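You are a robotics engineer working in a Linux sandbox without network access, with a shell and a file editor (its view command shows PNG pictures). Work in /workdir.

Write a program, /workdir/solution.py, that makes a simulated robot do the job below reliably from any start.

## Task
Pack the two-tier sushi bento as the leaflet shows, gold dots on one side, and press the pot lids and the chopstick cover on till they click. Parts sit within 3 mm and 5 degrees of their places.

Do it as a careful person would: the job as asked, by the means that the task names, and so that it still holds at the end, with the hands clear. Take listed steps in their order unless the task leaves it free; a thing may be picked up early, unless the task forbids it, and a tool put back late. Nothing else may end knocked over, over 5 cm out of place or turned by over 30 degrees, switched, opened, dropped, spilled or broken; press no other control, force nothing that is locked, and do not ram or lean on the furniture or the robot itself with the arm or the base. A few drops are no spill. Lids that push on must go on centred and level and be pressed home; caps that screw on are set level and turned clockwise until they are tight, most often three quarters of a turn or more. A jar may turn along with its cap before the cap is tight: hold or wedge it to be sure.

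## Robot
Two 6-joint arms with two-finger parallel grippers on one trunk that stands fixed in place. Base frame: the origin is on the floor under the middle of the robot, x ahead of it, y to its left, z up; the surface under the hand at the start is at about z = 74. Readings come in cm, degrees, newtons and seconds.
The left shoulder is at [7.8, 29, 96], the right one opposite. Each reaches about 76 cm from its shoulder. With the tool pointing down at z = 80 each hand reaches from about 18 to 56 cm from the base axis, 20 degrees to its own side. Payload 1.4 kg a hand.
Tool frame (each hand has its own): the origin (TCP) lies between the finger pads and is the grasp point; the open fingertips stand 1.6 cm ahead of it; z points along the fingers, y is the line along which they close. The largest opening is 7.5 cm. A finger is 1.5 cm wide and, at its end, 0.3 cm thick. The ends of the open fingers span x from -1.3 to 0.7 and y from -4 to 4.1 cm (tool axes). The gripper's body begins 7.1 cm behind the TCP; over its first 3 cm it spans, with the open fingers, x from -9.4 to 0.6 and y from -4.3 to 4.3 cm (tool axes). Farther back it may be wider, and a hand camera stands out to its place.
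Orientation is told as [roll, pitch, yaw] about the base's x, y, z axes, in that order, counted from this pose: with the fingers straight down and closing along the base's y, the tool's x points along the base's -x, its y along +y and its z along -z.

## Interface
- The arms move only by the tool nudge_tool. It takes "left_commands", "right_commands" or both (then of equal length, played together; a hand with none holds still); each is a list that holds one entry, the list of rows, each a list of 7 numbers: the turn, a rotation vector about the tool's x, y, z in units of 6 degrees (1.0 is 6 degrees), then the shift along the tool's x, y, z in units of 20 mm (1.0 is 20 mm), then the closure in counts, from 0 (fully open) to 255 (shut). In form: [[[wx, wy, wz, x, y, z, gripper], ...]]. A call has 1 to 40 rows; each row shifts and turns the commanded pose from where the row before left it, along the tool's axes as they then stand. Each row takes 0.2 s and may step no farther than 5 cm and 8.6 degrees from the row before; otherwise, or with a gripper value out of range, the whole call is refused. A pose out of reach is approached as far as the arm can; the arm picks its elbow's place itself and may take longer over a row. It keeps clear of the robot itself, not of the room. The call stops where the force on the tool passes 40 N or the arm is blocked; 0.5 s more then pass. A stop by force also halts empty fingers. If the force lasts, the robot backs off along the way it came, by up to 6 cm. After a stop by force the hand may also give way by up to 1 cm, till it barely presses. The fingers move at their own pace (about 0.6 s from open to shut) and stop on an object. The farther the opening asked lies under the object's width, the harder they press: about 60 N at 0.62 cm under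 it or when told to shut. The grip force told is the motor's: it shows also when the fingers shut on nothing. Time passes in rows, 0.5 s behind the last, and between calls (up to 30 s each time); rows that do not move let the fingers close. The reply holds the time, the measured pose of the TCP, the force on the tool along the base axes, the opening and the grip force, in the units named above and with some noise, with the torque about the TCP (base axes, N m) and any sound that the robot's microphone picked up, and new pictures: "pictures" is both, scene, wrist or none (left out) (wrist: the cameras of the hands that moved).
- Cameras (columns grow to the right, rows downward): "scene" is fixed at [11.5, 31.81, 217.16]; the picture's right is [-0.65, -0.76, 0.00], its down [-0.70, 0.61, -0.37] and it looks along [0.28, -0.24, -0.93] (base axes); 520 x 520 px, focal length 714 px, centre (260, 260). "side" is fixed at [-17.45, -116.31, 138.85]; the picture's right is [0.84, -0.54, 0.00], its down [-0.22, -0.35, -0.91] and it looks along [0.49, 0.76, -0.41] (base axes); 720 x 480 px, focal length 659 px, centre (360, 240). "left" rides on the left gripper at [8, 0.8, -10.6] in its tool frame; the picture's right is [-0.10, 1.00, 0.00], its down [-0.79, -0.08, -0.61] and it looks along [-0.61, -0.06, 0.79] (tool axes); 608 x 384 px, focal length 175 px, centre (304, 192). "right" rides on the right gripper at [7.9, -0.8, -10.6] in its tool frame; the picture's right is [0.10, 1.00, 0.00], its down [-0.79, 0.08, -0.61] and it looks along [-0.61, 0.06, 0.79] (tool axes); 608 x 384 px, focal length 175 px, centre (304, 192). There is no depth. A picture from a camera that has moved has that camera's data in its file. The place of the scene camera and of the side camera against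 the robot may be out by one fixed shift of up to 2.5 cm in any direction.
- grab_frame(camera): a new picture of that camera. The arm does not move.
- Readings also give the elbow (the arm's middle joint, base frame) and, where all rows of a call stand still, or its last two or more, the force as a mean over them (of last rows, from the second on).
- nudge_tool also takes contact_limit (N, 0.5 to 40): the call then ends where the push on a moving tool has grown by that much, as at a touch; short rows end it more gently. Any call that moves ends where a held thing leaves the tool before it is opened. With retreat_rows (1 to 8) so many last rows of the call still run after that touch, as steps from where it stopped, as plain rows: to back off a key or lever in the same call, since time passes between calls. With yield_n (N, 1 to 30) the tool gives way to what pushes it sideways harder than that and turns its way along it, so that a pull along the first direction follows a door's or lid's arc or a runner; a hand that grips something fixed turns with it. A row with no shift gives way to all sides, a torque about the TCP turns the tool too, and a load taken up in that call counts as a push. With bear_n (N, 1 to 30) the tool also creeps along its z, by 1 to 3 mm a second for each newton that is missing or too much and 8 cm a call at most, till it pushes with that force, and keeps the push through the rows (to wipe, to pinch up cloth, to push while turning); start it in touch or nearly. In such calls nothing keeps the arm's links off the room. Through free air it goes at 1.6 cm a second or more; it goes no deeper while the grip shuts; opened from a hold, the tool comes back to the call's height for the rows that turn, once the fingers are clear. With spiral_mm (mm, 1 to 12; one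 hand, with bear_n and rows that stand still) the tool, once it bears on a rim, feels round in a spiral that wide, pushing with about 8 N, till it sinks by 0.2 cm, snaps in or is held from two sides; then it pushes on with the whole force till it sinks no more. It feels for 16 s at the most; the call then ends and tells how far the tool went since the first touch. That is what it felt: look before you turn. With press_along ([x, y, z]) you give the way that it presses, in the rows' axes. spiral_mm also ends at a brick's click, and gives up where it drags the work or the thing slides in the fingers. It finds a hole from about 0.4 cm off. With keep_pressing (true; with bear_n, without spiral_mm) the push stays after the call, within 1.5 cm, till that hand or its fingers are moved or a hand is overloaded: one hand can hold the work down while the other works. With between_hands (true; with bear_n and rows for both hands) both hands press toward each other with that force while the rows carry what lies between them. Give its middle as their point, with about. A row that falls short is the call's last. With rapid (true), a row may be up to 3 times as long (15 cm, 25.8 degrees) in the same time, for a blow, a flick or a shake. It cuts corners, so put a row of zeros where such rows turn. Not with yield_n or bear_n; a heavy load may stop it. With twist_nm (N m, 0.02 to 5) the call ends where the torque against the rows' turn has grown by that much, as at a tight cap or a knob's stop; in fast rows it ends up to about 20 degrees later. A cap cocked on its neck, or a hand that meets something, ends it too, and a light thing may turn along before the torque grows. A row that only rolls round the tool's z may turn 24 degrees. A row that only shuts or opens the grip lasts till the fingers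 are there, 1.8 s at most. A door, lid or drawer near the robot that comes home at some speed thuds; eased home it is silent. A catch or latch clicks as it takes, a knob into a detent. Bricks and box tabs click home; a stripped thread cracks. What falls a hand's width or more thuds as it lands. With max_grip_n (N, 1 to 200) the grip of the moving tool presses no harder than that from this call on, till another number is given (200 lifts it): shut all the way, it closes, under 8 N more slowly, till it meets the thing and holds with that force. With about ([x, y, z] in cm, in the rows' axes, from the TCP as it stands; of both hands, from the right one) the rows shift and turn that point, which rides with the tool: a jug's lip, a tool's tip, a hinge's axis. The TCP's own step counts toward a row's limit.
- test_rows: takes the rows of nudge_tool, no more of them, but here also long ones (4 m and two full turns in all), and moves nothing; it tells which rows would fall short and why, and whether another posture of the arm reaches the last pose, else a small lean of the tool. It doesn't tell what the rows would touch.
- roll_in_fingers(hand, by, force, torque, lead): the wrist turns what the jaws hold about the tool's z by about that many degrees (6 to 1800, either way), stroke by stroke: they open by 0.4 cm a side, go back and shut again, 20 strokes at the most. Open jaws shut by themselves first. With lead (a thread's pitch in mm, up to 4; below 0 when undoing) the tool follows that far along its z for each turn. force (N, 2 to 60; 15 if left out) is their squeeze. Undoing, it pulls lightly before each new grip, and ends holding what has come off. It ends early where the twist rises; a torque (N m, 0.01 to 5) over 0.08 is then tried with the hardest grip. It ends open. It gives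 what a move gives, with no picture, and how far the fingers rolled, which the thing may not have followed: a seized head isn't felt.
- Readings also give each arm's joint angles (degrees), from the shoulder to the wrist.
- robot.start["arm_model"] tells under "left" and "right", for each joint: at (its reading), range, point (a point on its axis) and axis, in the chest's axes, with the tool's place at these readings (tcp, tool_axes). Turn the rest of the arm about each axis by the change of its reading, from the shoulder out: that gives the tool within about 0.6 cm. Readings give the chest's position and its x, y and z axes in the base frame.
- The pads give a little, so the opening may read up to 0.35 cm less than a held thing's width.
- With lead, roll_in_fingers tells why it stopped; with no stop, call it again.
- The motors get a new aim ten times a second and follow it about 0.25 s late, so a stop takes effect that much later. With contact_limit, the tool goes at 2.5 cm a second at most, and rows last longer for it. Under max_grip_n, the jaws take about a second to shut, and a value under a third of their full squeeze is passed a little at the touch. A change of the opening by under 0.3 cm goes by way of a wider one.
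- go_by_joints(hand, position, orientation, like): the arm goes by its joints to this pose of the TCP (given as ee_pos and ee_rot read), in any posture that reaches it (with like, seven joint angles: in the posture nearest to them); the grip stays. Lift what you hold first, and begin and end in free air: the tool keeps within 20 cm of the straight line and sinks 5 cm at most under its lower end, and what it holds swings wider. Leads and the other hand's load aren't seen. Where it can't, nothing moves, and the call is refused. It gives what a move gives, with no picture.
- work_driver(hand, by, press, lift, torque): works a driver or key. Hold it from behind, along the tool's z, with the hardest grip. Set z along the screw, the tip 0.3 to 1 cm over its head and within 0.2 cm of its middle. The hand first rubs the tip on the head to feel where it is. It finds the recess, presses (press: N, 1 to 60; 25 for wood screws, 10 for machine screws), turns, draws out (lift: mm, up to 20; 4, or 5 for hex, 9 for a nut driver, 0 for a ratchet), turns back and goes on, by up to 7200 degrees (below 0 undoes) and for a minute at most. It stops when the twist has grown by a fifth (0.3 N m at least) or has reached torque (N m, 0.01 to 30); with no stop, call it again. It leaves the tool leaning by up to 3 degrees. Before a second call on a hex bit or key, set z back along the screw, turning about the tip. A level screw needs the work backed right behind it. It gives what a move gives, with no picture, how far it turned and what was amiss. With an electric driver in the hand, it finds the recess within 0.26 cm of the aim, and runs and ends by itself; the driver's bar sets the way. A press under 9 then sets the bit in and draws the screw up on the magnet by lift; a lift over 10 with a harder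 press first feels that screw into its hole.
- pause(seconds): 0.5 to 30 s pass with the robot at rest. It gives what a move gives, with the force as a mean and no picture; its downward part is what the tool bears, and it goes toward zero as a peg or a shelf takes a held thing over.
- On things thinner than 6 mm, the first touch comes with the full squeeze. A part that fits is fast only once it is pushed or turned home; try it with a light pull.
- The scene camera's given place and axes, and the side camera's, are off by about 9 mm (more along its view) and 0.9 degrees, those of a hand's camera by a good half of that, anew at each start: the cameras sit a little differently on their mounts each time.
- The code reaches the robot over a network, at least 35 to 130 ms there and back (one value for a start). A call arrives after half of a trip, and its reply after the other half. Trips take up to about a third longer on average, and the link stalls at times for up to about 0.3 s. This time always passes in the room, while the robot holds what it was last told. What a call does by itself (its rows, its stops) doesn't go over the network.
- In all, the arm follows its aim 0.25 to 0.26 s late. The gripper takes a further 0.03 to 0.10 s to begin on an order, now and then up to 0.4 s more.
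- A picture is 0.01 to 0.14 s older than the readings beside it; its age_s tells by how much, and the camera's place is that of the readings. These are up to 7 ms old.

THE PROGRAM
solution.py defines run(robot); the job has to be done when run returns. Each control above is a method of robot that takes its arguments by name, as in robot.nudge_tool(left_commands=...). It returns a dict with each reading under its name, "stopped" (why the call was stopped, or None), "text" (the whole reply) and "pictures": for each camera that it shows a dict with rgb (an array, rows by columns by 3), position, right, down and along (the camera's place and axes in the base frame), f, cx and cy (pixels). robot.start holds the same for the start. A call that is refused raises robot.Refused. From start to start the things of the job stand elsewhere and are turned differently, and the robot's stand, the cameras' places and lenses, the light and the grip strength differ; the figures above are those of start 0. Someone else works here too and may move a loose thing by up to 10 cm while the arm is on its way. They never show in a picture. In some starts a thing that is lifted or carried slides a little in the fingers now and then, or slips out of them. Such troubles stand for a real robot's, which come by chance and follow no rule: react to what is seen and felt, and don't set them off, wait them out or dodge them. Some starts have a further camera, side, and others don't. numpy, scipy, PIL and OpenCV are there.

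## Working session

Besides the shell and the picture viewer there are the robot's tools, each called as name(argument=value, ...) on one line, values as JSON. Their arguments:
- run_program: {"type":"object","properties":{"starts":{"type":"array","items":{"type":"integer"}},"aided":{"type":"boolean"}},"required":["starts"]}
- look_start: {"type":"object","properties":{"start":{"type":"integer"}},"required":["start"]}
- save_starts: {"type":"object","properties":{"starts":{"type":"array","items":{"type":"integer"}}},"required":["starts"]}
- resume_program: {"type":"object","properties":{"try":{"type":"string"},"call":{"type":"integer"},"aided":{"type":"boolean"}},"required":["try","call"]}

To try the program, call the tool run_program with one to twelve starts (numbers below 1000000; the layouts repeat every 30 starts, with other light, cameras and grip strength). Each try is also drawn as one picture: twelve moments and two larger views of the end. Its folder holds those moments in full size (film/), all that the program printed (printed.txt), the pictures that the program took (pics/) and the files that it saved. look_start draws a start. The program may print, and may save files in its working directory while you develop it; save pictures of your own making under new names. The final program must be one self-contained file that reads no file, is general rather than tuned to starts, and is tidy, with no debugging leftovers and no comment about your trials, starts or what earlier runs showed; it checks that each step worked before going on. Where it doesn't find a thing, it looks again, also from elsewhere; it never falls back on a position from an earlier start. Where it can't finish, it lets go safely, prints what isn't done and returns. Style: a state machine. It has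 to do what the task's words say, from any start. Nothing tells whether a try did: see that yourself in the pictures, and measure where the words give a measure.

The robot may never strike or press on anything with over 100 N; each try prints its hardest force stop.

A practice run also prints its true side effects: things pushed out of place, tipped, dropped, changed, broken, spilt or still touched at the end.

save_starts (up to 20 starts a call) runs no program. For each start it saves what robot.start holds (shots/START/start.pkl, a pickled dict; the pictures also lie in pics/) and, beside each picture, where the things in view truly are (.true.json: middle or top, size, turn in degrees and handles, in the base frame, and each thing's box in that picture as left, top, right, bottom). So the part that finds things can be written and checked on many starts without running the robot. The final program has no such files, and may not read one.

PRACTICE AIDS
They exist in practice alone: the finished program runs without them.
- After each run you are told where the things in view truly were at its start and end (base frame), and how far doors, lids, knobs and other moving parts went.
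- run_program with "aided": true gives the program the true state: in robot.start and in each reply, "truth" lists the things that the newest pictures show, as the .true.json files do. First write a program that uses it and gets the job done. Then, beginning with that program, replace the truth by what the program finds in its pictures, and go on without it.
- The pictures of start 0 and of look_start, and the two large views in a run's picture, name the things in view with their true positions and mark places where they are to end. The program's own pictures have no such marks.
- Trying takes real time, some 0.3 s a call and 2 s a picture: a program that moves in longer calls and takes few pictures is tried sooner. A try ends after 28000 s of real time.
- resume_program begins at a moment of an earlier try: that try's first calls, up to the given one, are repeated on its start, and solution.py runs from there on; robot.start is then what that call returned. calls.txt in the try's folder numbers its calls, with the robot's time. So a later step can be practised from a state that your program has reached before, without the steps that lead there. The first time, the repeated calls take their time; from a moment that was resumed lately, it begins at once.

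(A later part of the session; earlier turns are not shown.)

```bash
cd /workdir && ls && wc -l m/*.py lib.py rep.py util.py src/*.py && cat m/a_geometry.py m/b_parts.py
```

```text
fing.py
fit0.py
fit1.py
fit2.py
hyst.py
kin0.py
leaf.py
leaf2.py
leaf3.py
leaf4.py
leaf5.py
leaf6.py
lib.py
m
pics
rep.py
runs
shots
solution.py
src
start0
t1.py
util.py
v
  149 m/a_geometry.py
  150 m/b_parts.py
  247 m/c_vision.py
  202 m/d_world.py
   30 lib.py
   43 rep.py
   41 util.py
   54 src/ex1.py
   45 src/ex2.py
   47 src/ex3.py
   25 src/ex4.py
   96 src/exlib.py
 1129 total
"""Packs the two-tier sushi bento as the leaflet shows.

The program keeps a model of the table: every part has a pose with an uncertainty, and so have the
arms' joint errors and the cameras' mounts. Each picture corrects that model through the outlines of
the parts. A state machine takes the leaflet's steps in order; for each one it looks, plans a grasp,
carries the part, aligns it by sight, sets it in and checks the result.

Lengths are in cm and angles in degrees, but for rotation vectors, which are in radians.
"""
import math
from collections import namedtuple
from enum import Enum, auto

import cv2
import numpy as np
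from scipy.spatial import ConvexHull
from scipy.spatial.transform import Rotation

TABLE = 74.0
DEG = math.pi / 180
UP = np.array([0.0, 0.0, 1.0])


# ---------------------------------------------------------------------------------------- poses

def shift(x=0.0, y=0.0, z=0.0):
    pose = np.eye(4)
    pose[:3, 3] = x, y, z
    return pose


def turn(axis, degrees):
    """The pose that turns about 'x', 'y' or 'z'; an array of angles gives an array of poses."""
    angle = np.radians(degrees)
    i, j = {'x': (1, 2), 'y': (2, 0), 'z': (0, 1)}[axis]
    pose = np.tile(np.eye(4), np.shape(angle) + (1, 1))
    pose[..., i, i] = pose[..., j, j] = np.cos(angle)
    pose[..., j, i] = np.sin(angle)
    pose[..., i, j] = -np.sin(angle)
    return pose


def upright(x, y, z, yaw=0.0):
    return shift(x, y, z) @ turn('z', yaw)


def pose_of(step):
    """The pose of a step: a shift followed by a rotation vector."""
    pose = shift(*step[:3])
    pose[:3, :3] = cv2.Rodrigues(np.array(step[3:], float))[0]
    return pose


def step_of(pose):
    return np.r_[pose[:3, 3], Rotation.from_matrix(pose[:3, :3]).as_rotvec()]


def inverse(pose):
    result = np.zeros_like(pose)
    result[..., :3, :3] = np.swapaxes(pose[..., :3, :3], -1, -2)
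    result[..., :3, 3:] = -result[..., :3, :3] @ pose[..., :3, 3:]
    result[..., 3, 3] = 1
    return result


def place(pose, points):
    """Points given in the pose's frame, in the frame that the pose is given in."""
    return points @ np.swapaxes(pose[..., :3, :3], -1, -2) + pose[..., None, :3, 3]


def adjoint(pose):
    """Carries a small step from the pose's own axes to the outer ones."""
    result = np.zeros((6, 6))
    result[:3, :3] = result[3:, 3:] = pose[:3, :3]
    result[:3, 3:] = np.cross(pose[:3, 3], pose[:3, :3].T).T
    return result


def yaw_of(pose):
    return math.degrees(math.atan2(pose[1, 0] - pose[0, 1], pose[0, 0] + pose[1, 1]))


def lean_of(pose):
    return math.degrees(math.acos(np.clip(pose[2, 2], -1, 1)))


def wrap(angle, period=360):
    return (angle + period / 2) % period - period / 2


def norm(vectors):
    return np.linalg.norm(vectors, axis=-1)


def spread(along, up, lean, yaw):
    """Standard deviations of a pose: sideways, upward, in lean and in yaw."""
    return np.array([along, along, up, lean * DEG, lean * DEG, yaw * DEG])


# ----------------------------------------------------------------------------------- kinematics

DOWN = turn('y', 180)
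SHOULDER_OUT, SHOULDER_HEIGHT = 2.0, 96.0
UPPER_ARM, FOREARM, FOREARM_BEND, WRIST = 26.4, 25.224, 13.76, 7.39
HAND = np.array([4.4, 0.0, 16.64])


def forward(foot, q):
    """The tool's pose at joint angles q, and the step that a turn of each joint gives."""
    links = [(shift(*foot, SHOULDER_HEIGHT), 'z', q[0]), (shift(SHOULDER_OUT), 'y', q[1]),
             (shift(z=UPPER_ARM), 'y', q[2]), (shift(z=FOREARM), 'y', q[3]),
             (shift(z=WRIST) @ DOWN, 'x', q[4]), (np.eye(4), 'z', q[5])]
    pose, twists = np.eye(4), []
    for link, axis, angle in links:
        pose = pose @ link @ turn(axis, angle)
        direction = pose[:3, 'xyz'.index(axis)]
        twists.append(np.r_[np.cross(pose[:3, 3], direction), direction])
    return pose @ DOWN @ shift(*HAND), np.array(twists).T


def wrist_coordinates(foot, pose):
    """Azimuth, radius and height of the wrist, and the tool's outward tilt, side tilt and spin."""
    wrist = pose[..., :3, 3] - pose[..., :3, :3] @ HAND
    dx, dy = wrist[..., 0] - foot[0], wrist[..., 1] - foot[1]
    azimuth = np.degrees(np.arctan2(dy, dx))
    local = turn('z', -azimuth) @ pose
    tilt = np.degrees(np.arctan2(local[..., 0, 2], -local[..., 2, 2]))
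    side = np.degrees(np.arcsin(np.clip(local[..., 1, 2], -1, 1)))
    rest = turn('x', -side) @ turn('y', tilt) @ local @ DOWN
    spin = np.degrees(np.arctan2(rest[..., 1, 0], rest[..., 0, 0]))
    return np.stack([azimuth, np.hypot(dx, dy), wrist[..., 2], tilt, side, spin], -1)


def wrist_pose(foot, coordinates):
    azimuth, radius, height, tilt, side, spin = coordinates
    return (shift(*foot, height) @ turn('z', azimuth) @ shift(radius) @ turn('y', -tilt)
            @ turn('x', side) @ turn('z', spin) @ DOWN @ shift(*HAND))


def backward(foot, pose):
    """The joint angles for a pose of the tool, and how far the arm is stretched for it."""
    azimuth, radius, height, tilt, side, spin = np.moveaxis(wrist_coordinates(foot, pose), -1, 0)
    out = radius - SHOULDER_OUT - WRIST * np.sin(tilt * DEG)
    up = height - SHOULDER_HEIGHT + WRIST * np.cos(tilt * DEG)
    stretch = np.hypot(out, up)
    elbow = np.arccos(np.clip((stretch ** 2 - UPPER_ARM ** 2 - FOREARM ** 2) / (2 * UPPER_ARM * FOREARM), -1, 1))
    shoulder = np.arctan2(out, up) - np.arctan2(FOREARM * np.sin(elbow), UPPER_ARM + FOREARM * np.cos(elbow))
    q = [azimuth, shoulder / DEG, elbow / DEG, 180 - tilt - (shoulder + elbow) / DEG, side, spin]
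    return np.stack(q, -1), stretch


# --------------------------------------------------------------------------------------- solids

class Solid:
    """The convex hull of some points."""

    def __init__(self, points):
        hull = ConvexHull(points)
        self.points = hull.points[hull.vertices]
        self.centre = self.points.mean(0)
        self.radius = norm(self.points - self.centre).max()
        self.planes = np.unique(hull.equations.round(5) + 0.0, axis=0)
        edges = [(np.delete(corners, k), face, other)
                 for face, corners in enumerate(hull.simplices) for k, other in enumerate(hull.neighbors[face])
                 if face < other and hull.equations[face, :3] @ hull.equations[other, :3] < 0.99999]
        self.edges = np.array([hull.points[ends] for ends, _, _ in edges])
        self.sides = np.array([hull.equations[[face, other]] for _, face, other in edges])

    def silhouette(self, eye):
        facing = self.sides[..., :3] @ eye + self.sides[..., 3] > 0
        return self.edges[facing[:, 0] != facing[:, 1]]

    def distance(self, points):
        return (points @ self.planes[:, :3].T + self.planes[:, 3]).max(-1)

    def hides(self, eye, points, margin):
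        """Which of the points it covers, seen from the eye."""
        start = self.planes[:, :3] @ eye + self.planes[:, 3] - margin
        slope = (points - eye) @ self.planes[:, :3].T
        crossing = -start / np.where(np.abs(slope) < 1e-9, 1e-9, slope)
        enter = np.where(slope < 0, crossing, 0).max(1)
        return enter < np.where(slope < 0, 1, crossing).min(1).clip(max=1)


def rectangle(length, width, x=0.0, y=0.0):
    return np.array([[-1, -1], [1, -1], [1, 1], [-1, 1]]) * [length / 2, width / 2] + [x, y]


def circle(radius, x=0.0, y=0.0, corners=24):
    angle = np.arange(corners) * 2 * math.pi / corners
    return np.c_[np.cos(angle), np.sin(angle)] * radius * (1 + 3.3 / corners ** 2) + [x, y]


def rounded(polygon, radius, corners=16):
    """A convex polygon grown by a radius."""
    points = (np.asarray(polygon)[:, None] + circle(radius, corners=corners)).reshape(-1, 2)
    return points[ConvexHull(points).vertices]


def layers(*levels):
    """The solid through outlines at several heights."""
    return Solid(np.vstack([np.c_[outline, np.full(len(outline), z)] for outline, z in levels]))


def prism(outline, bottom, top):
    return layers((outline, bottom), (outline, top))


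def moved(solid, pose):
    return Solid(place(pose, solid.points))


# ---------------------------------------------------------------------------------------- parts

# An outline is a solid whose silhouette shows these colours inside, between two heights.
Outline = namedtuple('Outline', 'solid colours low high', defaults=(-99, 99))
# A patch is a piece of a part's ground plan, less a hole, that shows these colours at these
# heights (or, if not wanted, does not).
Patch = namedtuple('Patch', 'colours heights area hole wanted', defaults=(None, True))
# period: the turn that leaves a part as it was; 0 for a round part.
Kind = namedtuple('Kind', 'name plan height period outlines blocks patches')

BLACK, RED = ('black', 'glare'), ('red', 'pink')
FILLINGS = ('carrot', 'avocado', 'cabbage')
TIER_PLAN = rounded(rectangle(19.6, 13.1), 0.2, 8)
WALL, FLOOR, FOOT = 0.3, 0.3, 0.6
BLACK_HEIGHT, RED_HEIGHT, LID_PLATE = 4.2, 4.8, 0.9


def plain(colours, plan, heights, rim=1.0):
    """The patches of a part of one colour."""
    return [Patch(colours, heights, plan), Patch(colours, heights, rounded(plan, rim + 0.2), rounded(plan, 0.2), False)]


def tier_kind(name, colours, height, base):
    walls = [prism(rectangle(20, WALL, y=y), base, height) for y in (-6.6, 6.6)]
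    walls += [prism(rectangle(WALL, 13.5, x=x), base, height) for x in (-9.85, 9.85)]
    dot = moved(prism(circle(0.8), 0, 0.02), shift(0, -6.75, (height + base) / 2) @ turn('x', 90))
    outlines = [Outline(prism(TIER_PLAN, base, height), colours, height - 0.1), Outline(dot, ('gold',))]
    return Kind(name, TIER_PLAN, height, 360, outlines, walls + [prism(rectangle(20, 13.5), 0, base + FLOOR)],
                plain(colours, TIER_PLAN, (base, height)))


def lid_kind():
    plate = prism(TIER_PLAN, FOOT, LID_PLATE)
    fittings = [prism(rectangle(0.3, 4.0, x=x), LID_PLATE, 2.5) for x in (-9.1, 9.1)]
    fittings += [prism(rectangle(1.0, 4.0, x=x), LID_PLATE, 2.0) for x in (-6.5, 6.5)]
    return Kind('lid', TIER_PLAN, 2.5, 180, [Outline(plate, BLACK, LID_PLATE - 0.1)], [plate] + fittings,
                plain(BLACK, TIER_PLAN, (LID_PLATE,)))


def block_kind(name, plan, height, period, colours, low=-99):
    body = prism(plan, 0, height)
    return Kind(name, plan, height, period, [Outline(body, colours, low)], [body], plain(colours, plan, (0, height)))


def maki_kind(filling):
    body = prism(circle(1.8), 0, 2.6)
    outlines = [Outline(prism(circle(1.68), 2.59, 2.6), ('rice', 'white')), Outline(body, ('nori',), high=2.4)]
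    patches = [Patch((filling,), (2.6,), circle(0.5)), Patch(('rice', 'white'), (2.6,), circle(1.55), circle(0.95))]
    return Kind(filling + ' maki', circle(1.8), 2.6, 0, outlines, [prism(circle(1.8, corners=12), 0, 2.6)], patches)


def roll_kind():
    section = circle(1, corners=16) * [1.7, 1.5] + [0, 1.5]
    body = moved(layers((section, -4.3), (section, 4.3), ((section - [0, 1.5]) * .85 + [0, 1.5], -4.5),
                        ((section - [0, 1.5]) * .85 + [0, 1.5], 4.5)), turn('x', 90))
    colours = ('rice', 'carrot', 'avocado')
    return Kind('rice paper roll', rectangle(3.4, 9), 3.0, 180, [Outline(body, colours)], [body],
                plain(colours, rectangle(3.2, 9), (1.5,)))


def ball_kind():
    plan = rounded([[-1.5, -1.4], [1.5, -1.4], [0, 1.4]], 1.0)
    body, band = prism(plan, 0, 2.6), rectangle(1.8, 2.0, y=-1.4)
    outlines = [Outline(body, ('rice',), 0.5), Outline(prism(band, 2.6, 2.62), ('nori', 'black'))]
    patches = [Patch(('rice', 'white'), (2.6,), plan, band), Patch(('nori', 'black'), (2.6,), band)]
    return Kind('rice ball', plan, 2.6, 360, outlines, [body], patches)


def chopstick_kind():
    plan = np.array([[-8.5, -0.33], [5.5, -0.3], [8.5, -0.15], [8.5, 0.15], [5.5, 0.3], [-8.5, 0.33]])
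    return block_kind('chopstick', plan, 0.65, 360, ('wood',))


BLACK_TIER = tier_kind('black tier', BLACK, BLACK_HEIGHT, 0)
RED_TIER = tier_kind('red tier', RED, RED_HEIGHT, FOOT)
LID = lid_kind()
COVER = block_kind('chopstick cover', rectangle(19, 4.8), 1.5, 180, RED, 1.4)
DIVIDER = block_kind('divider', rectangle(12.5, 0.3), 3.1, 180, ('green',))
MAKI = {filling: maki_kind(filling) for filling in FILLINGS}
ROLL, BALL, CHOPSTICK = roll_kind(), ball_kind(), chopstick_kind()
CHILLI_POT = block_kind('chilli pot', circle(1.7), 2.2, 0, RED, 0.5)
PEANUT_POT = block_kind('peanut pot', circle(1.7), 2.2, 0, ('gold',), 0.5)
POT_LID = block_kind('pot lid', circle(1.95), 0.7, 0, ('white', 'mat'), 0.5)

# The edges of a finger as its camera sees them, with y counted outward from the gripping face.
FINGER_BACK = np.array([[0.6, 0.26, 1.62], [0.61, 0.75, -1.19], [0.62, 2.2, -4.66]])
FINGER_FACE = np.array([[0.05, 0.02, 1.52], [-0.52, 0.04, 1.52], [-1.75, 0.02, 0.08], [-4.48, 0.21, -2.88]])
```

```bash
cd /workdir && cat m/c_vision.py m/d_world.py
```

```text
# -------------------------------------------------------------------------------------- colours

# For each colour, in a picture balanced to white paper and to the table's brightness: the mean and
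# the spread of log brightness, of log red over green and of log green over blue, and how common it is.
COLOURS = {
    'table': (4.70, 0.22, 0.24, 0.35, 0.06, 0.07, 30),
    'black': (3.60, 0.01, 0.01, 0.45, 0.06, 0.06, 5),
    'glare': (4.50, 0.0, 0.0, 0.35, 0.04, 0.04, 1),
    'red': (4.85, 1.00, 0.12, 0.40, 0.25, 0.12, 4),
    'pink': (5.20, 0.50, 0.02, 0.25, 0.18, 0.05, 0.5),
    'green': (4.50, -0.40, 0.75, 0.45, 0.15, 0.22, 1),
    'nori': (3.80, -0.03, 0.18, 0.35, 0.08, 0.10, 0.5),
    'rice': (5.20, 0.06, 0.17, 0.25, 0.05, 0.08, 1),
    'mat': (5.15, 0.0, 0.0, 0.22, 0.025, 0.03, 5),
    'white': (5.45, 0.01, 0.02, 0.12, 0.03, 0.04, 1),
    'gold': (5.10, 0.30, 1.30, 0.35, 0.12, 0.40, 0.5),
    'wood': (5.25, 0.20, 0.34, 0.18, 0.05, 0.08, 1),
    'carrot': (5.35, 0.42, 0.62, 0.20, 0.14, 0.22, 0.3),
    'avocado': (5.20, -0.17, 0.70, 0.22, 0.10, 0.25, 0.3),
    'cabbage': (5.15, 0.90, -0.60, 0.25, 0.35, 0.28, 0.3),
}
TABLE_LEVEL, SHADES = 85.0, 64


def tones(rgb):
    logs = np.log(rgb + 10.0)
    return np.stack([logs.max(-1), logs[..., 0] - logs[..., 1], logs[..., 1] - logs[..., 2]], -1)


def colour_table():
    """How likely each colour is, for each cell of a grid over the square roots of r, g and b."""
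    levels = ((np.arange(SHADES) + 0.5) * 18 / SHADES) ** 2
    grid = tones(np.stack(np.meshgrid(levels, levels, levels, indexing='ij'), -1).reshape(-1, 3))
    odds = {name: share / np.prod(sigma) * (1 + (((grid - (a, b, c)) / sigma) ** 2).sum(1) / 8) ** -5.5
            for name, (a, b, c, *sigma, share) in COLOURS.items()}
    total = sum(odds.values()) + 0.5
    return {name: (value / total).astype(np.float32) for name, value in odds.items()}


COLOUR_TABLE = colour_table()


def balanced(rgb):
    """The picture with white paper grey and the table at its usual brightness."""
    pixels = rgb[::3, ::3].reshape(-1, 3).astype(np.float32)
    tone = tones(pixels)
    grey = pixels[(np.abs(tone[:, 1:] - 0.06).max(1) < 0.17) & (pixels.max(1) < 250) & (pixels[:, 1] > 70)]
    gain = np.ones(3, np.float32)
    if len(grey) > 200:
        white = np.median(grey[grey[:, 1] >= np.percentile(grey[:, 1], 80)], 0)
        gain = white[1] / white
    tone = tones(pixels * gain)
    wood = pixels[(np.abs(tone[:, 1:] - (0.22, 0.24)).max(1) < 0.09) & (pixels[:, 1] > 30)]
    if len(wood) > 200:
        gain = gain * TABLE_LEVEL / np.median(wood[:, 1])
    return rgb.astype(np.float32) * gain.astype(np.float32)


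def sample(image, pixels, outside=0.0):
    pixels = np.clip(pixels, -1000, 5000).astype(np.float32)
    return cv2.remap(image, pixels[..., 0], pixels[..., 1], cv2.INTER_LINEAR, borderValue=outside)


class View:
    """A picture. pose is where its camera was; clear is 1 where the gripper is not in the way."""

    def __init__(self, picture, pose):
        self.rgb = cv2.GaussianBlur(balanced(picture['rgb']), (0, 0), 0.5)
        self.focal = picture['f']
        self.centre = np.array([picture['cx'], picture['cy']]) - 0.5
        self.pose = pose
        self.clear = np.zeros(self.rgb.shape[:2], np.float32)
        self.clear[2:-2, 2:-2] = 1
        shade = np.minimum(np.sqrt(self.rgb) * (SHADES / 18), SHADES - 1).astype(np.int32)
        self.cell = (shade[..., 0] * SHADES + shade[..., 1]) * SHADES + shade[..., 2]
        self.maps = {}

    def shows(self, colours):
        """How likely each pixel is to have one of the colours."""
        if colours not in self.maps:
            self.maps[colours] = sum(COLOUR_TABLE[name][self.cell] for name in colours)
        return self.maps[colours]

    def pixels(self, points):
        """The pixels of points given in the camera's frame."""
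        return points[..., :2] / np.maximum(points[..., 2:], 1e-3) * self.focal + self.centre

    def project(self, points):
        return self.pixels(place(inverse(self.pose), points))

    def cover(self, points, grow):
        """Marks the hull of these points, given in the camera's frame, as hidden."""
        hull = cv2.convexHull(np.clip(self.pixels(points), -3000, 3000).round().astype(np.int32))
        cv2.fillConvexPoly(self.clear, hull, 0)
        cv2.polylines(self.clear, [hull], True, 0, 2 * grow + 1)


# ------------------------------------------------------------------------------ fitting outlines

Fit = namedtuple('Fit', 'step information seen share')
EDGE_NOISE, EDGE_BIAS = 0.6, 0.2


def outline_points(view, outline, relative):
    """Points along a silhouette, a few pixels apart, and for each the way along it, outside on its right."""
    eye = inverse(relative)[:3, 3]
    edges = outline.solid.silhouette(eye)
    height = edges[:, :, 2].mean(1)
    edges = edges[(height >= outline.low) & (height <= outline.high)]
    start, along = edges[:, 0], edges[:, 1] - edges[:, 0]
    across = np.cross(start - eye, along)
    spans = norm(across) / (norm(start - eye) * norm(start + along - eye)) * view.focal
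    marks = np.r_[0, np.cumsum(spans)]
    at = np.arange(1.0, marks[-1], max(2.5, marks[-1] / 160))
    k = np.searchsorted(marks, at) - 1
    side = np.sign(((start - outline.solid.centre) * across).sum(1))
    return start[k] + along[k] * ((at - marks[k]) / spans[k])[:, None], along[k] * side[k, None]


def find_edges(view, colours, pixels, normals, reach):
    """Along each normal, how far off the colours end, and how sure that is."""
    offsets = np.arange(-reach - 2.5, reach + 2.6, 0.5)
    lines = pixels[:, None] + normals[:, None] * offsets[:, None]
    rgb, member = sample(view.rgb, lines), sample(view.shows(colours), lines)
    change = rgb[:, 7:-3] - rgb[:, 3:-7]
    if colours in (BLACK, RED):
        change -= 0.75 * change.mean(2, keepdims=True)
    slope, offsets = norm(change), offsets[5:-5]
    member = (member[:, :-2] + member[:, 1:-1] + member[:, 2:]) / 3
    peak = slope >= cv2.dilate(slope, np.ones((1, 3), np.uint8))
    sure = peak * slope / (slope + 10) * np.clip(1.5 * member[:, :-8], 0, 1) * (1 - 0.8 * member[:, 8:])
    sure *= cv2.erode(sample(view.clear, lines), np.ones((1, 7), np.uint8))[:, 5:-5] > 0.99
    best = (sure * np.exp(-0.5 * (offsets / reach) ** 2)).argmax(1)
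    rows = np.arange(len(best))
    weight = np.clip(slope - 0.6 * slope[rows, best, None], 0, None) + 1e-6
    weight *= np.abs(offsets - offsets[best, None]) <= 1.5
    return (weight * offsets).sum(1) / weight.sum(1), np.clip(3 * sure[rows, best] - 0.3, 0, 1)


def pixel_jacobian(view, relative, points, normals):
    """How far each point moves along its normal for a step of the part in its own axes."""
    seen = place(relative, points)
    gradient = np.c_[normals, -(normals * seen[:, :2]).sum(1) / seen[:, 2]] * view.focal / seen[:, 2:]
    gradient = gradient @ relative[:3, :3]
    return np.c_[gradient, np.cross(points, gradient)]


def fit_outlines(view, contours, relative, prior, start, reaches):
    """Moves a part, from relative @ pose_of(start) in the camera's frame, till its outlines lie on the
    picture's edges. contours(pose) gives the colours, points and directions of each visible outline;
    prior is the covariance of the step. The edges of one outline may share a small bias."""
    step, stiffness = start, np.linalg.inv(prior)
    for reach in reaches:
        pose, found = relative @ pose_of(step), []
        for colours, points, along in contours(pose):
            pixels = view.pixels(place(pose, points))
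            keep = (place(pose, points)[:, 2] > 2) & (sample(view.clear, pixels[None])[0] > 0.99)
            if keep.sum() < 3:
                continue
            points, pixels = points[keep], pixels[keep]
            normals = np.cross(place(pose, points), along[keep] @ pose[:3, :3].T)[:, :2]
            normals /= norm(normals)[:, None]
            offset, sure = find_edges(view, colours, pixels, normals, reach)
            angle = np.arctan2(normals[:, 1], normals[:, 0])[:, None]
            bias = np.c_[np.cos(angle * [0, 1, 2]), np.sin(angle * [1, 2])] * EDGE_BIAS
            found.append((points, normals, pixels + normals * offset[:, None], sure, bias))
        if not found:
            return Fit(step, np.zeros((6, 6)), 0, 0.0)
        for scale in (reach / 2, reach / 3, reach / 4):
            pose = relative @ pose_of(step)
            information, pull, hits = np.zeros((6, 6)), np.zeros(6), []
            for points, normals, targets, sure, bias in found:
                miss = ((targets - view.pixels(place(pose, points))) * normals).sum(1)
                weight = sure / (1 + (miss / max(scale, 0.7)) ** 2) ** 2 / EDGE_NOISE ** 2
                columns = np.c_[pixel_jacobian(view, pose, points, normals), miss]
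                shared = (bias.T * weight) @ columns
                sums = (columns.T * weight) @ columns - shared.T @ np.linalg.solve(
                    (bias.T * weight) @ bias + np.eye(5), shared)
                information += sums[:6, :6]
                pull += sums[:6, 6]
                hits.append(sure * (np.abs(miss) < 1.2))
            step = step_of(pose_of(step) @ pose_of(np.linalg.solve(information + stiffness, pull - stiffness @ step)))
    hits = np.concatenate(hits)
    return Fit(step, information, len(hits), hits.mean())


# ------------------------------------------------------------------------------ searching the table

Hit = namedtuple('Hit', 'score x y yaw')


def ground_map(views, colours, heights, xs, ys):
    """For a grid over the table, how much each cell shows the colours at all these heights, and
    whether it was seen; the views count the more the finer they are."""
    total, weights = 0.0, 1e-9
    for view in views:
        member, weight = 1.0, 1.0
        for z in heights:
            origin = place(inverse(view.pose), np.array([[0, 0, z]]))[0].astype(np.float32)
            axes = view.pose[:3, :3].astype(np.float32)
            points = origin + xs[None, :, None] * axes[0] + ys[:, None, None] * axes[1]
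            pixels = view.pixels(points)
            member = np.minimum(member, sample(view.shows(colours), pixels))
            weight = np.minimum(weight, sample(view.clear, pixels))
        weight = weight * view.focal ** 2 * (view.pose[2, 3] - z) / norm(points) ** 3
        total, weights = total + member * weight, weights + weight
    seen = np.minimum(weights / 8, 1)
    return (total / weights * seen).astype(np.float32), seen.astype(np.float32)


def stencil(patch, yaw, cell, half):
    """A patch, turned, as a filter on the grid."""
    mask = np.zeros((2 * half + 1, 2 * half + 1), np.uint8).repeat(4, 0).repeat(4, 1)
    for polygon, value in ((patch.area, 255), (patch.hole, 0)):
        if polygon is not None:
            corners = (polygon @ turn('z', yaw)[:2, :2].T / cell + half) * 4 + 1.5
            cv2.fillPoly(mask, [(corners * 16).round().astype(np.int32)], value, shift=4)
    mask = cv2.resize(mask.astype(np.float32), None, fx=0.25, fy=0.25, interpolation=cv2.INTER_AREA)
    return mask / mask.sum()


def search(views, kind, floor, low, high, yaws=None, count=1):
    """The best places for a part that stands at this height with its middle between low and high."""
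    size = max(norm(patch.area).max() for patch in kind.patches)
    cell = 0.45 if np.ptp(kind.plan, axis=0).min() > 4.5 and size > 8 else 0.22
    half = math.ceil(size / cell) + 1
    xs, ys = (np.arange(a - half * cell, b + (half + 1) * cell, cell, np.float32) for a, b in zip(low, high))
    maps = [ground_map(views, patch.colours, [floor + z for z in patch.heights], xs, ys) for patch in kind.patches]
    if yaws is None:
        yaws = np.arange(0, kind.period or 1, 50 / size)
    best, best_yaw = 0.0, 0.0
    for yaw in yaws:
        score = 1.0
        for patch, (member, seen) in zip(kind.patches, maps):
            mask = stencil(patch, yaw, cell, half)
            member, seen = (cv2.matchTemplate(image, mask, cv2.TM_CCORR) for image in (member, seen))
            score = score * (member if patch.wanted else seen - member) / np.maximum(seen, 0.6)
        best, best_yaw = np.maximum(score, best), np.where(score > best, yaw, best_yaw)
    hits = []
    for _ in range(count):
        row, column = np.unravel_index(best.argmax(), best.shape)
        hits.append(Hit(float(best[row, column]), float(xs[column + half]), float(ys[row + half]), best_yaw[row, column]))
        taken = rounded(kind.plan, 1.0) @ turn('z', hits[-1].yaw)[:2, :2].T / cell + (column, row)
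        cv2.fillPoly(best, [taken.round().astype(np.int32)], 0)
    return hits


# ------------------------------------------------------------------------------ the world model

class Node:
    """Something with an uncertain pose in the frame of its parent."""

    def __init__(self, model, parent, pose, sigma):
        self.model, self.parent, self.pose = model, parent, pose
        self.span = model.add(self, sigma)

    def world(self):
        return self.parent.world() @ self.pose if self.parent else self.pose

    def jacobian(self):
        """The step, in the world's axes, that each unknown of the model gives this node."""
        result = self.parent.jacobian() if self.parent else np.zeros((6, len(self.model.covariance)))
        result[:, self.span] += self.own_jacobian()
        return result

    def own_jacobian(self):
        return adjoint(self.world())

    def correct(self, change):
        self.pose = self.pose @ pose_of(change)

    def put(self, parent, pose, sigma):
        """Forgets what was known, and takes this pose in the world, fixed to this parent."""
        self.parent = parent
        self.pose = inverse(parent.world()) @ pose if parent else pose
        self.model.forget(self.span, sigma)


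class Part(Node):
    def __init__(self, model, kind, pose, sigma):
        super().__init__(model, None, pose, sigma)
        self.kind = kind
        model.parts.append(self)

    def __str__(self):
        return self.kind.name


class Tool(Node):
    """A hand's true pose. Its joints are off by a fixed amount, by sag and by their play."""

    OFFSET = [0.5, 3, 3, 3, 3, 4]
    SAG = [0.7, 0.7, 0.7, 0.7]
    PLAY = [0.3, 0.15, 0.15, 0.2, 0.2, 0.3]

    def __init__(self, model, foot):
        stand = Node(model, None, shift(*foot, SHOULDER_HEIGHT), spread(1.0, 1.0, 1.0, 3.0))
        super().__init__(model, stand, np.eye(4), self.OFFSET + self.SAG + self.PLAY)
        self.foot, self.errors = foot, np.zeros(self.span.stop - self.span.start)
        self.reading = self.angles = self.twists = None

    def mixing(self, q):
        """How the errors add up at the joints."""
        forearm, hand = np.sin(np.cumsum(q[1:4])[1:] * DEG)
        levers = [np.sin(q[1] * DEG) + forearm - 1.4, 2 * (forearm - 0.9), 2 * hand, 2 * np.sin(q[4] * DEG)]
        return np.c_[np.eye(6), np.eye(6)[:, 1:5] * levers, np.eye(6)]

    def read(self, pose):
        """Takes a new reading; the joints that have moved lie anywhere in their play again."""
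        angles = backward(self.foot, pose)[0]
        travel = np.full(6, 99.0) if self.angles is None else np.abs(angles - self.angles)
        kept = np.exp(-travel / 1.0 - travel.max() / 10)
        self.errors[-6:] *= kept
        self.model.fade(slice(self.span.stop - 6, self.span.stop), kept, self.PLAY)
        self.reading, self.angles = pose, angles
        self.correct(0.0)

    def correct(self, change):
        self.errors += change
        true, twists = forward((0, 0), self.angles + self.mixing(self.angles) @ self.errors)
        lower = shift(z=-SHOULDER_HEIGHT)
        self.pose = lower @ true @ inverse(forward(self.foot, self.angles)[0]) @ self.reading
        self.twists = adjoint(lower) @ twists @ self.mixing(self.angles) * DEG

    def own_jacobian(self):
        return adjoint(self.parent.world()) @ self.twists


class Model:
    """All nodes with their joint covariance: a Kalman filter over poses."""

    def __init__(self):
        self.nodes, self.parts = [], []
        self.covariance = np.zeros((0, 0))

    def add(self, node, sigma):
        span = slice(len(self.covariance), len(self.covariance) + len(sigma))
        self.covariance = np.pad(self.covariance, (0, len(sigma)))
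        self.nodes.append(node)
        self.forget(span, sigma)
        return span

    def fade(self, span, kept, sigma):
        self.covariance[span] *= kept[:, None]
        self.covariance[:, span] *= kept
        self.covariance[span, span] += np.diag((1 - kept ** 2) * np.square(sigma))

    def forget(self, span, sigma):
        self.fade(span, np.zeros(len(sigma)), sigma)

    def loosen(self, node, sigma):
        self.covariance[node.span, node.span] += np.diag(np.square(sigma))

    def relation(self, node, other):
        """The node's pose in the other's frame, its jacobian in the node's axes and its covariance."""
        pose = node.world()
        jacobian = adjoint(inverse(pose)) @ (node.jacobian() - other.jacobian())
        return inverse(other.world()) @ pose, jacobian, jacobian @ self.covariance @ jacobian.T + 1e-9 * np.eye(6)

    def absorb(self, node, other, fit):
        """Corrects all nodes by a fit of this node in the other's frame."""
        relative, jacobian, prior = self.relation(node, other)
        gain = self.covariance @ jacobian.T @ np.linalg.inv(prior)
        target = relative @ pose_of(fit.step)
        for _ in range(2):
            change = gain @ step_of(inverse(node.world()) @ other.world() @ target)
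            for each in self.nodes:
                if change[each.span].any():
                    each.correct(change[each.span])
        self.covariance -= gain @ (prior - np.linalg.inv(np.linalg.inv(prior) + fit.information)) @ gain.T
        self.covariance = (self.covariance + self.covariance.T) / 2

    def visible(self, part, eye, points):
        """Which points of a part's outline the other parts leave free; all in the world's frame."""
        free = np.ones(len(points), bool)
        middle = points.mean(0)
        size, sight = norm(points - middle).max(), (middle - eye) / norm(middle - eye)
        for other in self.parts:
            if other is part:
                continue
            pose = other.world()
            if norm(np.cross(pose[:3, 3] - eye, sight)) > size + norm(other.kind.plan).max() + other.kind.height:
                continue
            local = place(inverse(pose), np.vstack([eye, points + (eye - points) / norm(eye - points)[:, None] * 0.4]))
            for block in other.kind.blocks:
                free &= ~block.hides(local[0], local[1:], 0.12)
        return free

    def fit(self, view, camera, part, start, reaches, slack=0.0):
        """Fits the part's outlines in a view; slack widens what the model allows."""
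        relative, _, prior = self.relation(part, camera)
        view.pose = camera.world()

        def contours(pose):
            for outline in part.kind.outlines:
                points, along = outline_points(view, outline, pose)
                if len(points) > 2:
                    free = self.visible(part, view.pose[:3, 3], place(view.pose @ pose, points))
                    yield outline.colours, points[free], along[free]

        return fit_outlines(view, contours, relative, prior + np.diag(np.square(slack) * np.ones(6)), start, reaches)


# ------------------------------------------------------------------------------------ the hands

def finger_edges(width):
    """Points on the edges of both fingers in the tool's frame, and the way along them."""
    points, along = [], []
    for side in (-1, 1):
        for line, sense in ((FINGER_BACK, -side), (FINGER_FACE, side)):
            line = (line + [0, width / 2, 0]) * [1, side, 1]
            for a, b in zip(line, line[1:]):
                count = max(3, int(norm(b - a) / 0.15))
                points += [a + (b - a) * (k + 0.5) / count for k in range(count)]
                along += [(b - a) * sense] * count
    return np.array(points), np.array(along)


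def hide_gripper(view, tool, width):
    """Marks the gripper in a hand camera's view; tool is the tool's pose in the camera's frame."""
    mirror = -np.sign(inverse(tool)[1, 3])
    for side in (-1, 1):
        finger = np.vstack([FINGER_BACK, FINGER_FACE, [[0.6, 2.6, -7], [-7, 0.4, -5.5], [-7, 2.6, -7]]])
        for piece in ([0, 1, 3, 4, 5], [1, 2, 5, 6, 7, 8, 9]):
            view.cover(place(tool, (finger[piece] + [0, width / 2, 0]) * [1, side, 1]), 2)
    view.cover(place(tool, np.array([[0.7, mirror * (y - width / 2), z] for y in (-2.6, 3.6) for z in (-5.6, -8)])), 2)
    view.cover(place(tool, np.array([[0.7, y, z] for y in (-4.6, 4.6) for z in (-6.9, -13)])), 2)


def fit_fingers(model, pictures, camera, width):
    """Finds a hand camera's mount from the fingers, which stay sharp in the mean of its pictures."""
    view = View(dict(pictures[0], rgb=np.mean([picture['rgb'] for picture in pictures], 0)), camera.world())
    light = np.log(cv2.GaussianBlur(view.rgb.mean(2), (0, 0), 1.2) + 15)
    view.maps['finger',] = np.clip((cv2.dilate(light, np.ones((9, 9), np.uint8)) - light) * 5, 0, 1)
    relative, _, prior = model.relation(camera.parent, camera)
    points, along = finger_edges(width)
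    seen = place(relative, points[::3])
    normals = np.cross(seen, along[::3] @ relative[:3, :3].T)[:, :2]
    normals *= 3 / norm(normals)[:, None]
    shifts = np.mgrid[-1.2:1.21:0.12, -1.2:1.21:0.12, -2.2:2.21:0.2].reshape(3, -1).T
    pixels = view.pixels(seen + shifts[:, None])
    contrast = np.clip(sample(light, pixels + normals) - sample(light, pixels - normals), -0.3, 0.3).mean(1)
    start = np.r_[shifts[contrast.argmax()] @ relative[:3, :3], 0, 0, 0]
    fit = fit_outlines(view, lambda pose: [(('finger',), points, along)], relative, prior, start, (4, 3, 2, 2))
    if fit.share > 0.5:
        model.absorb(camera.parent, camera, fit)
    return fit.share > 0.5
```

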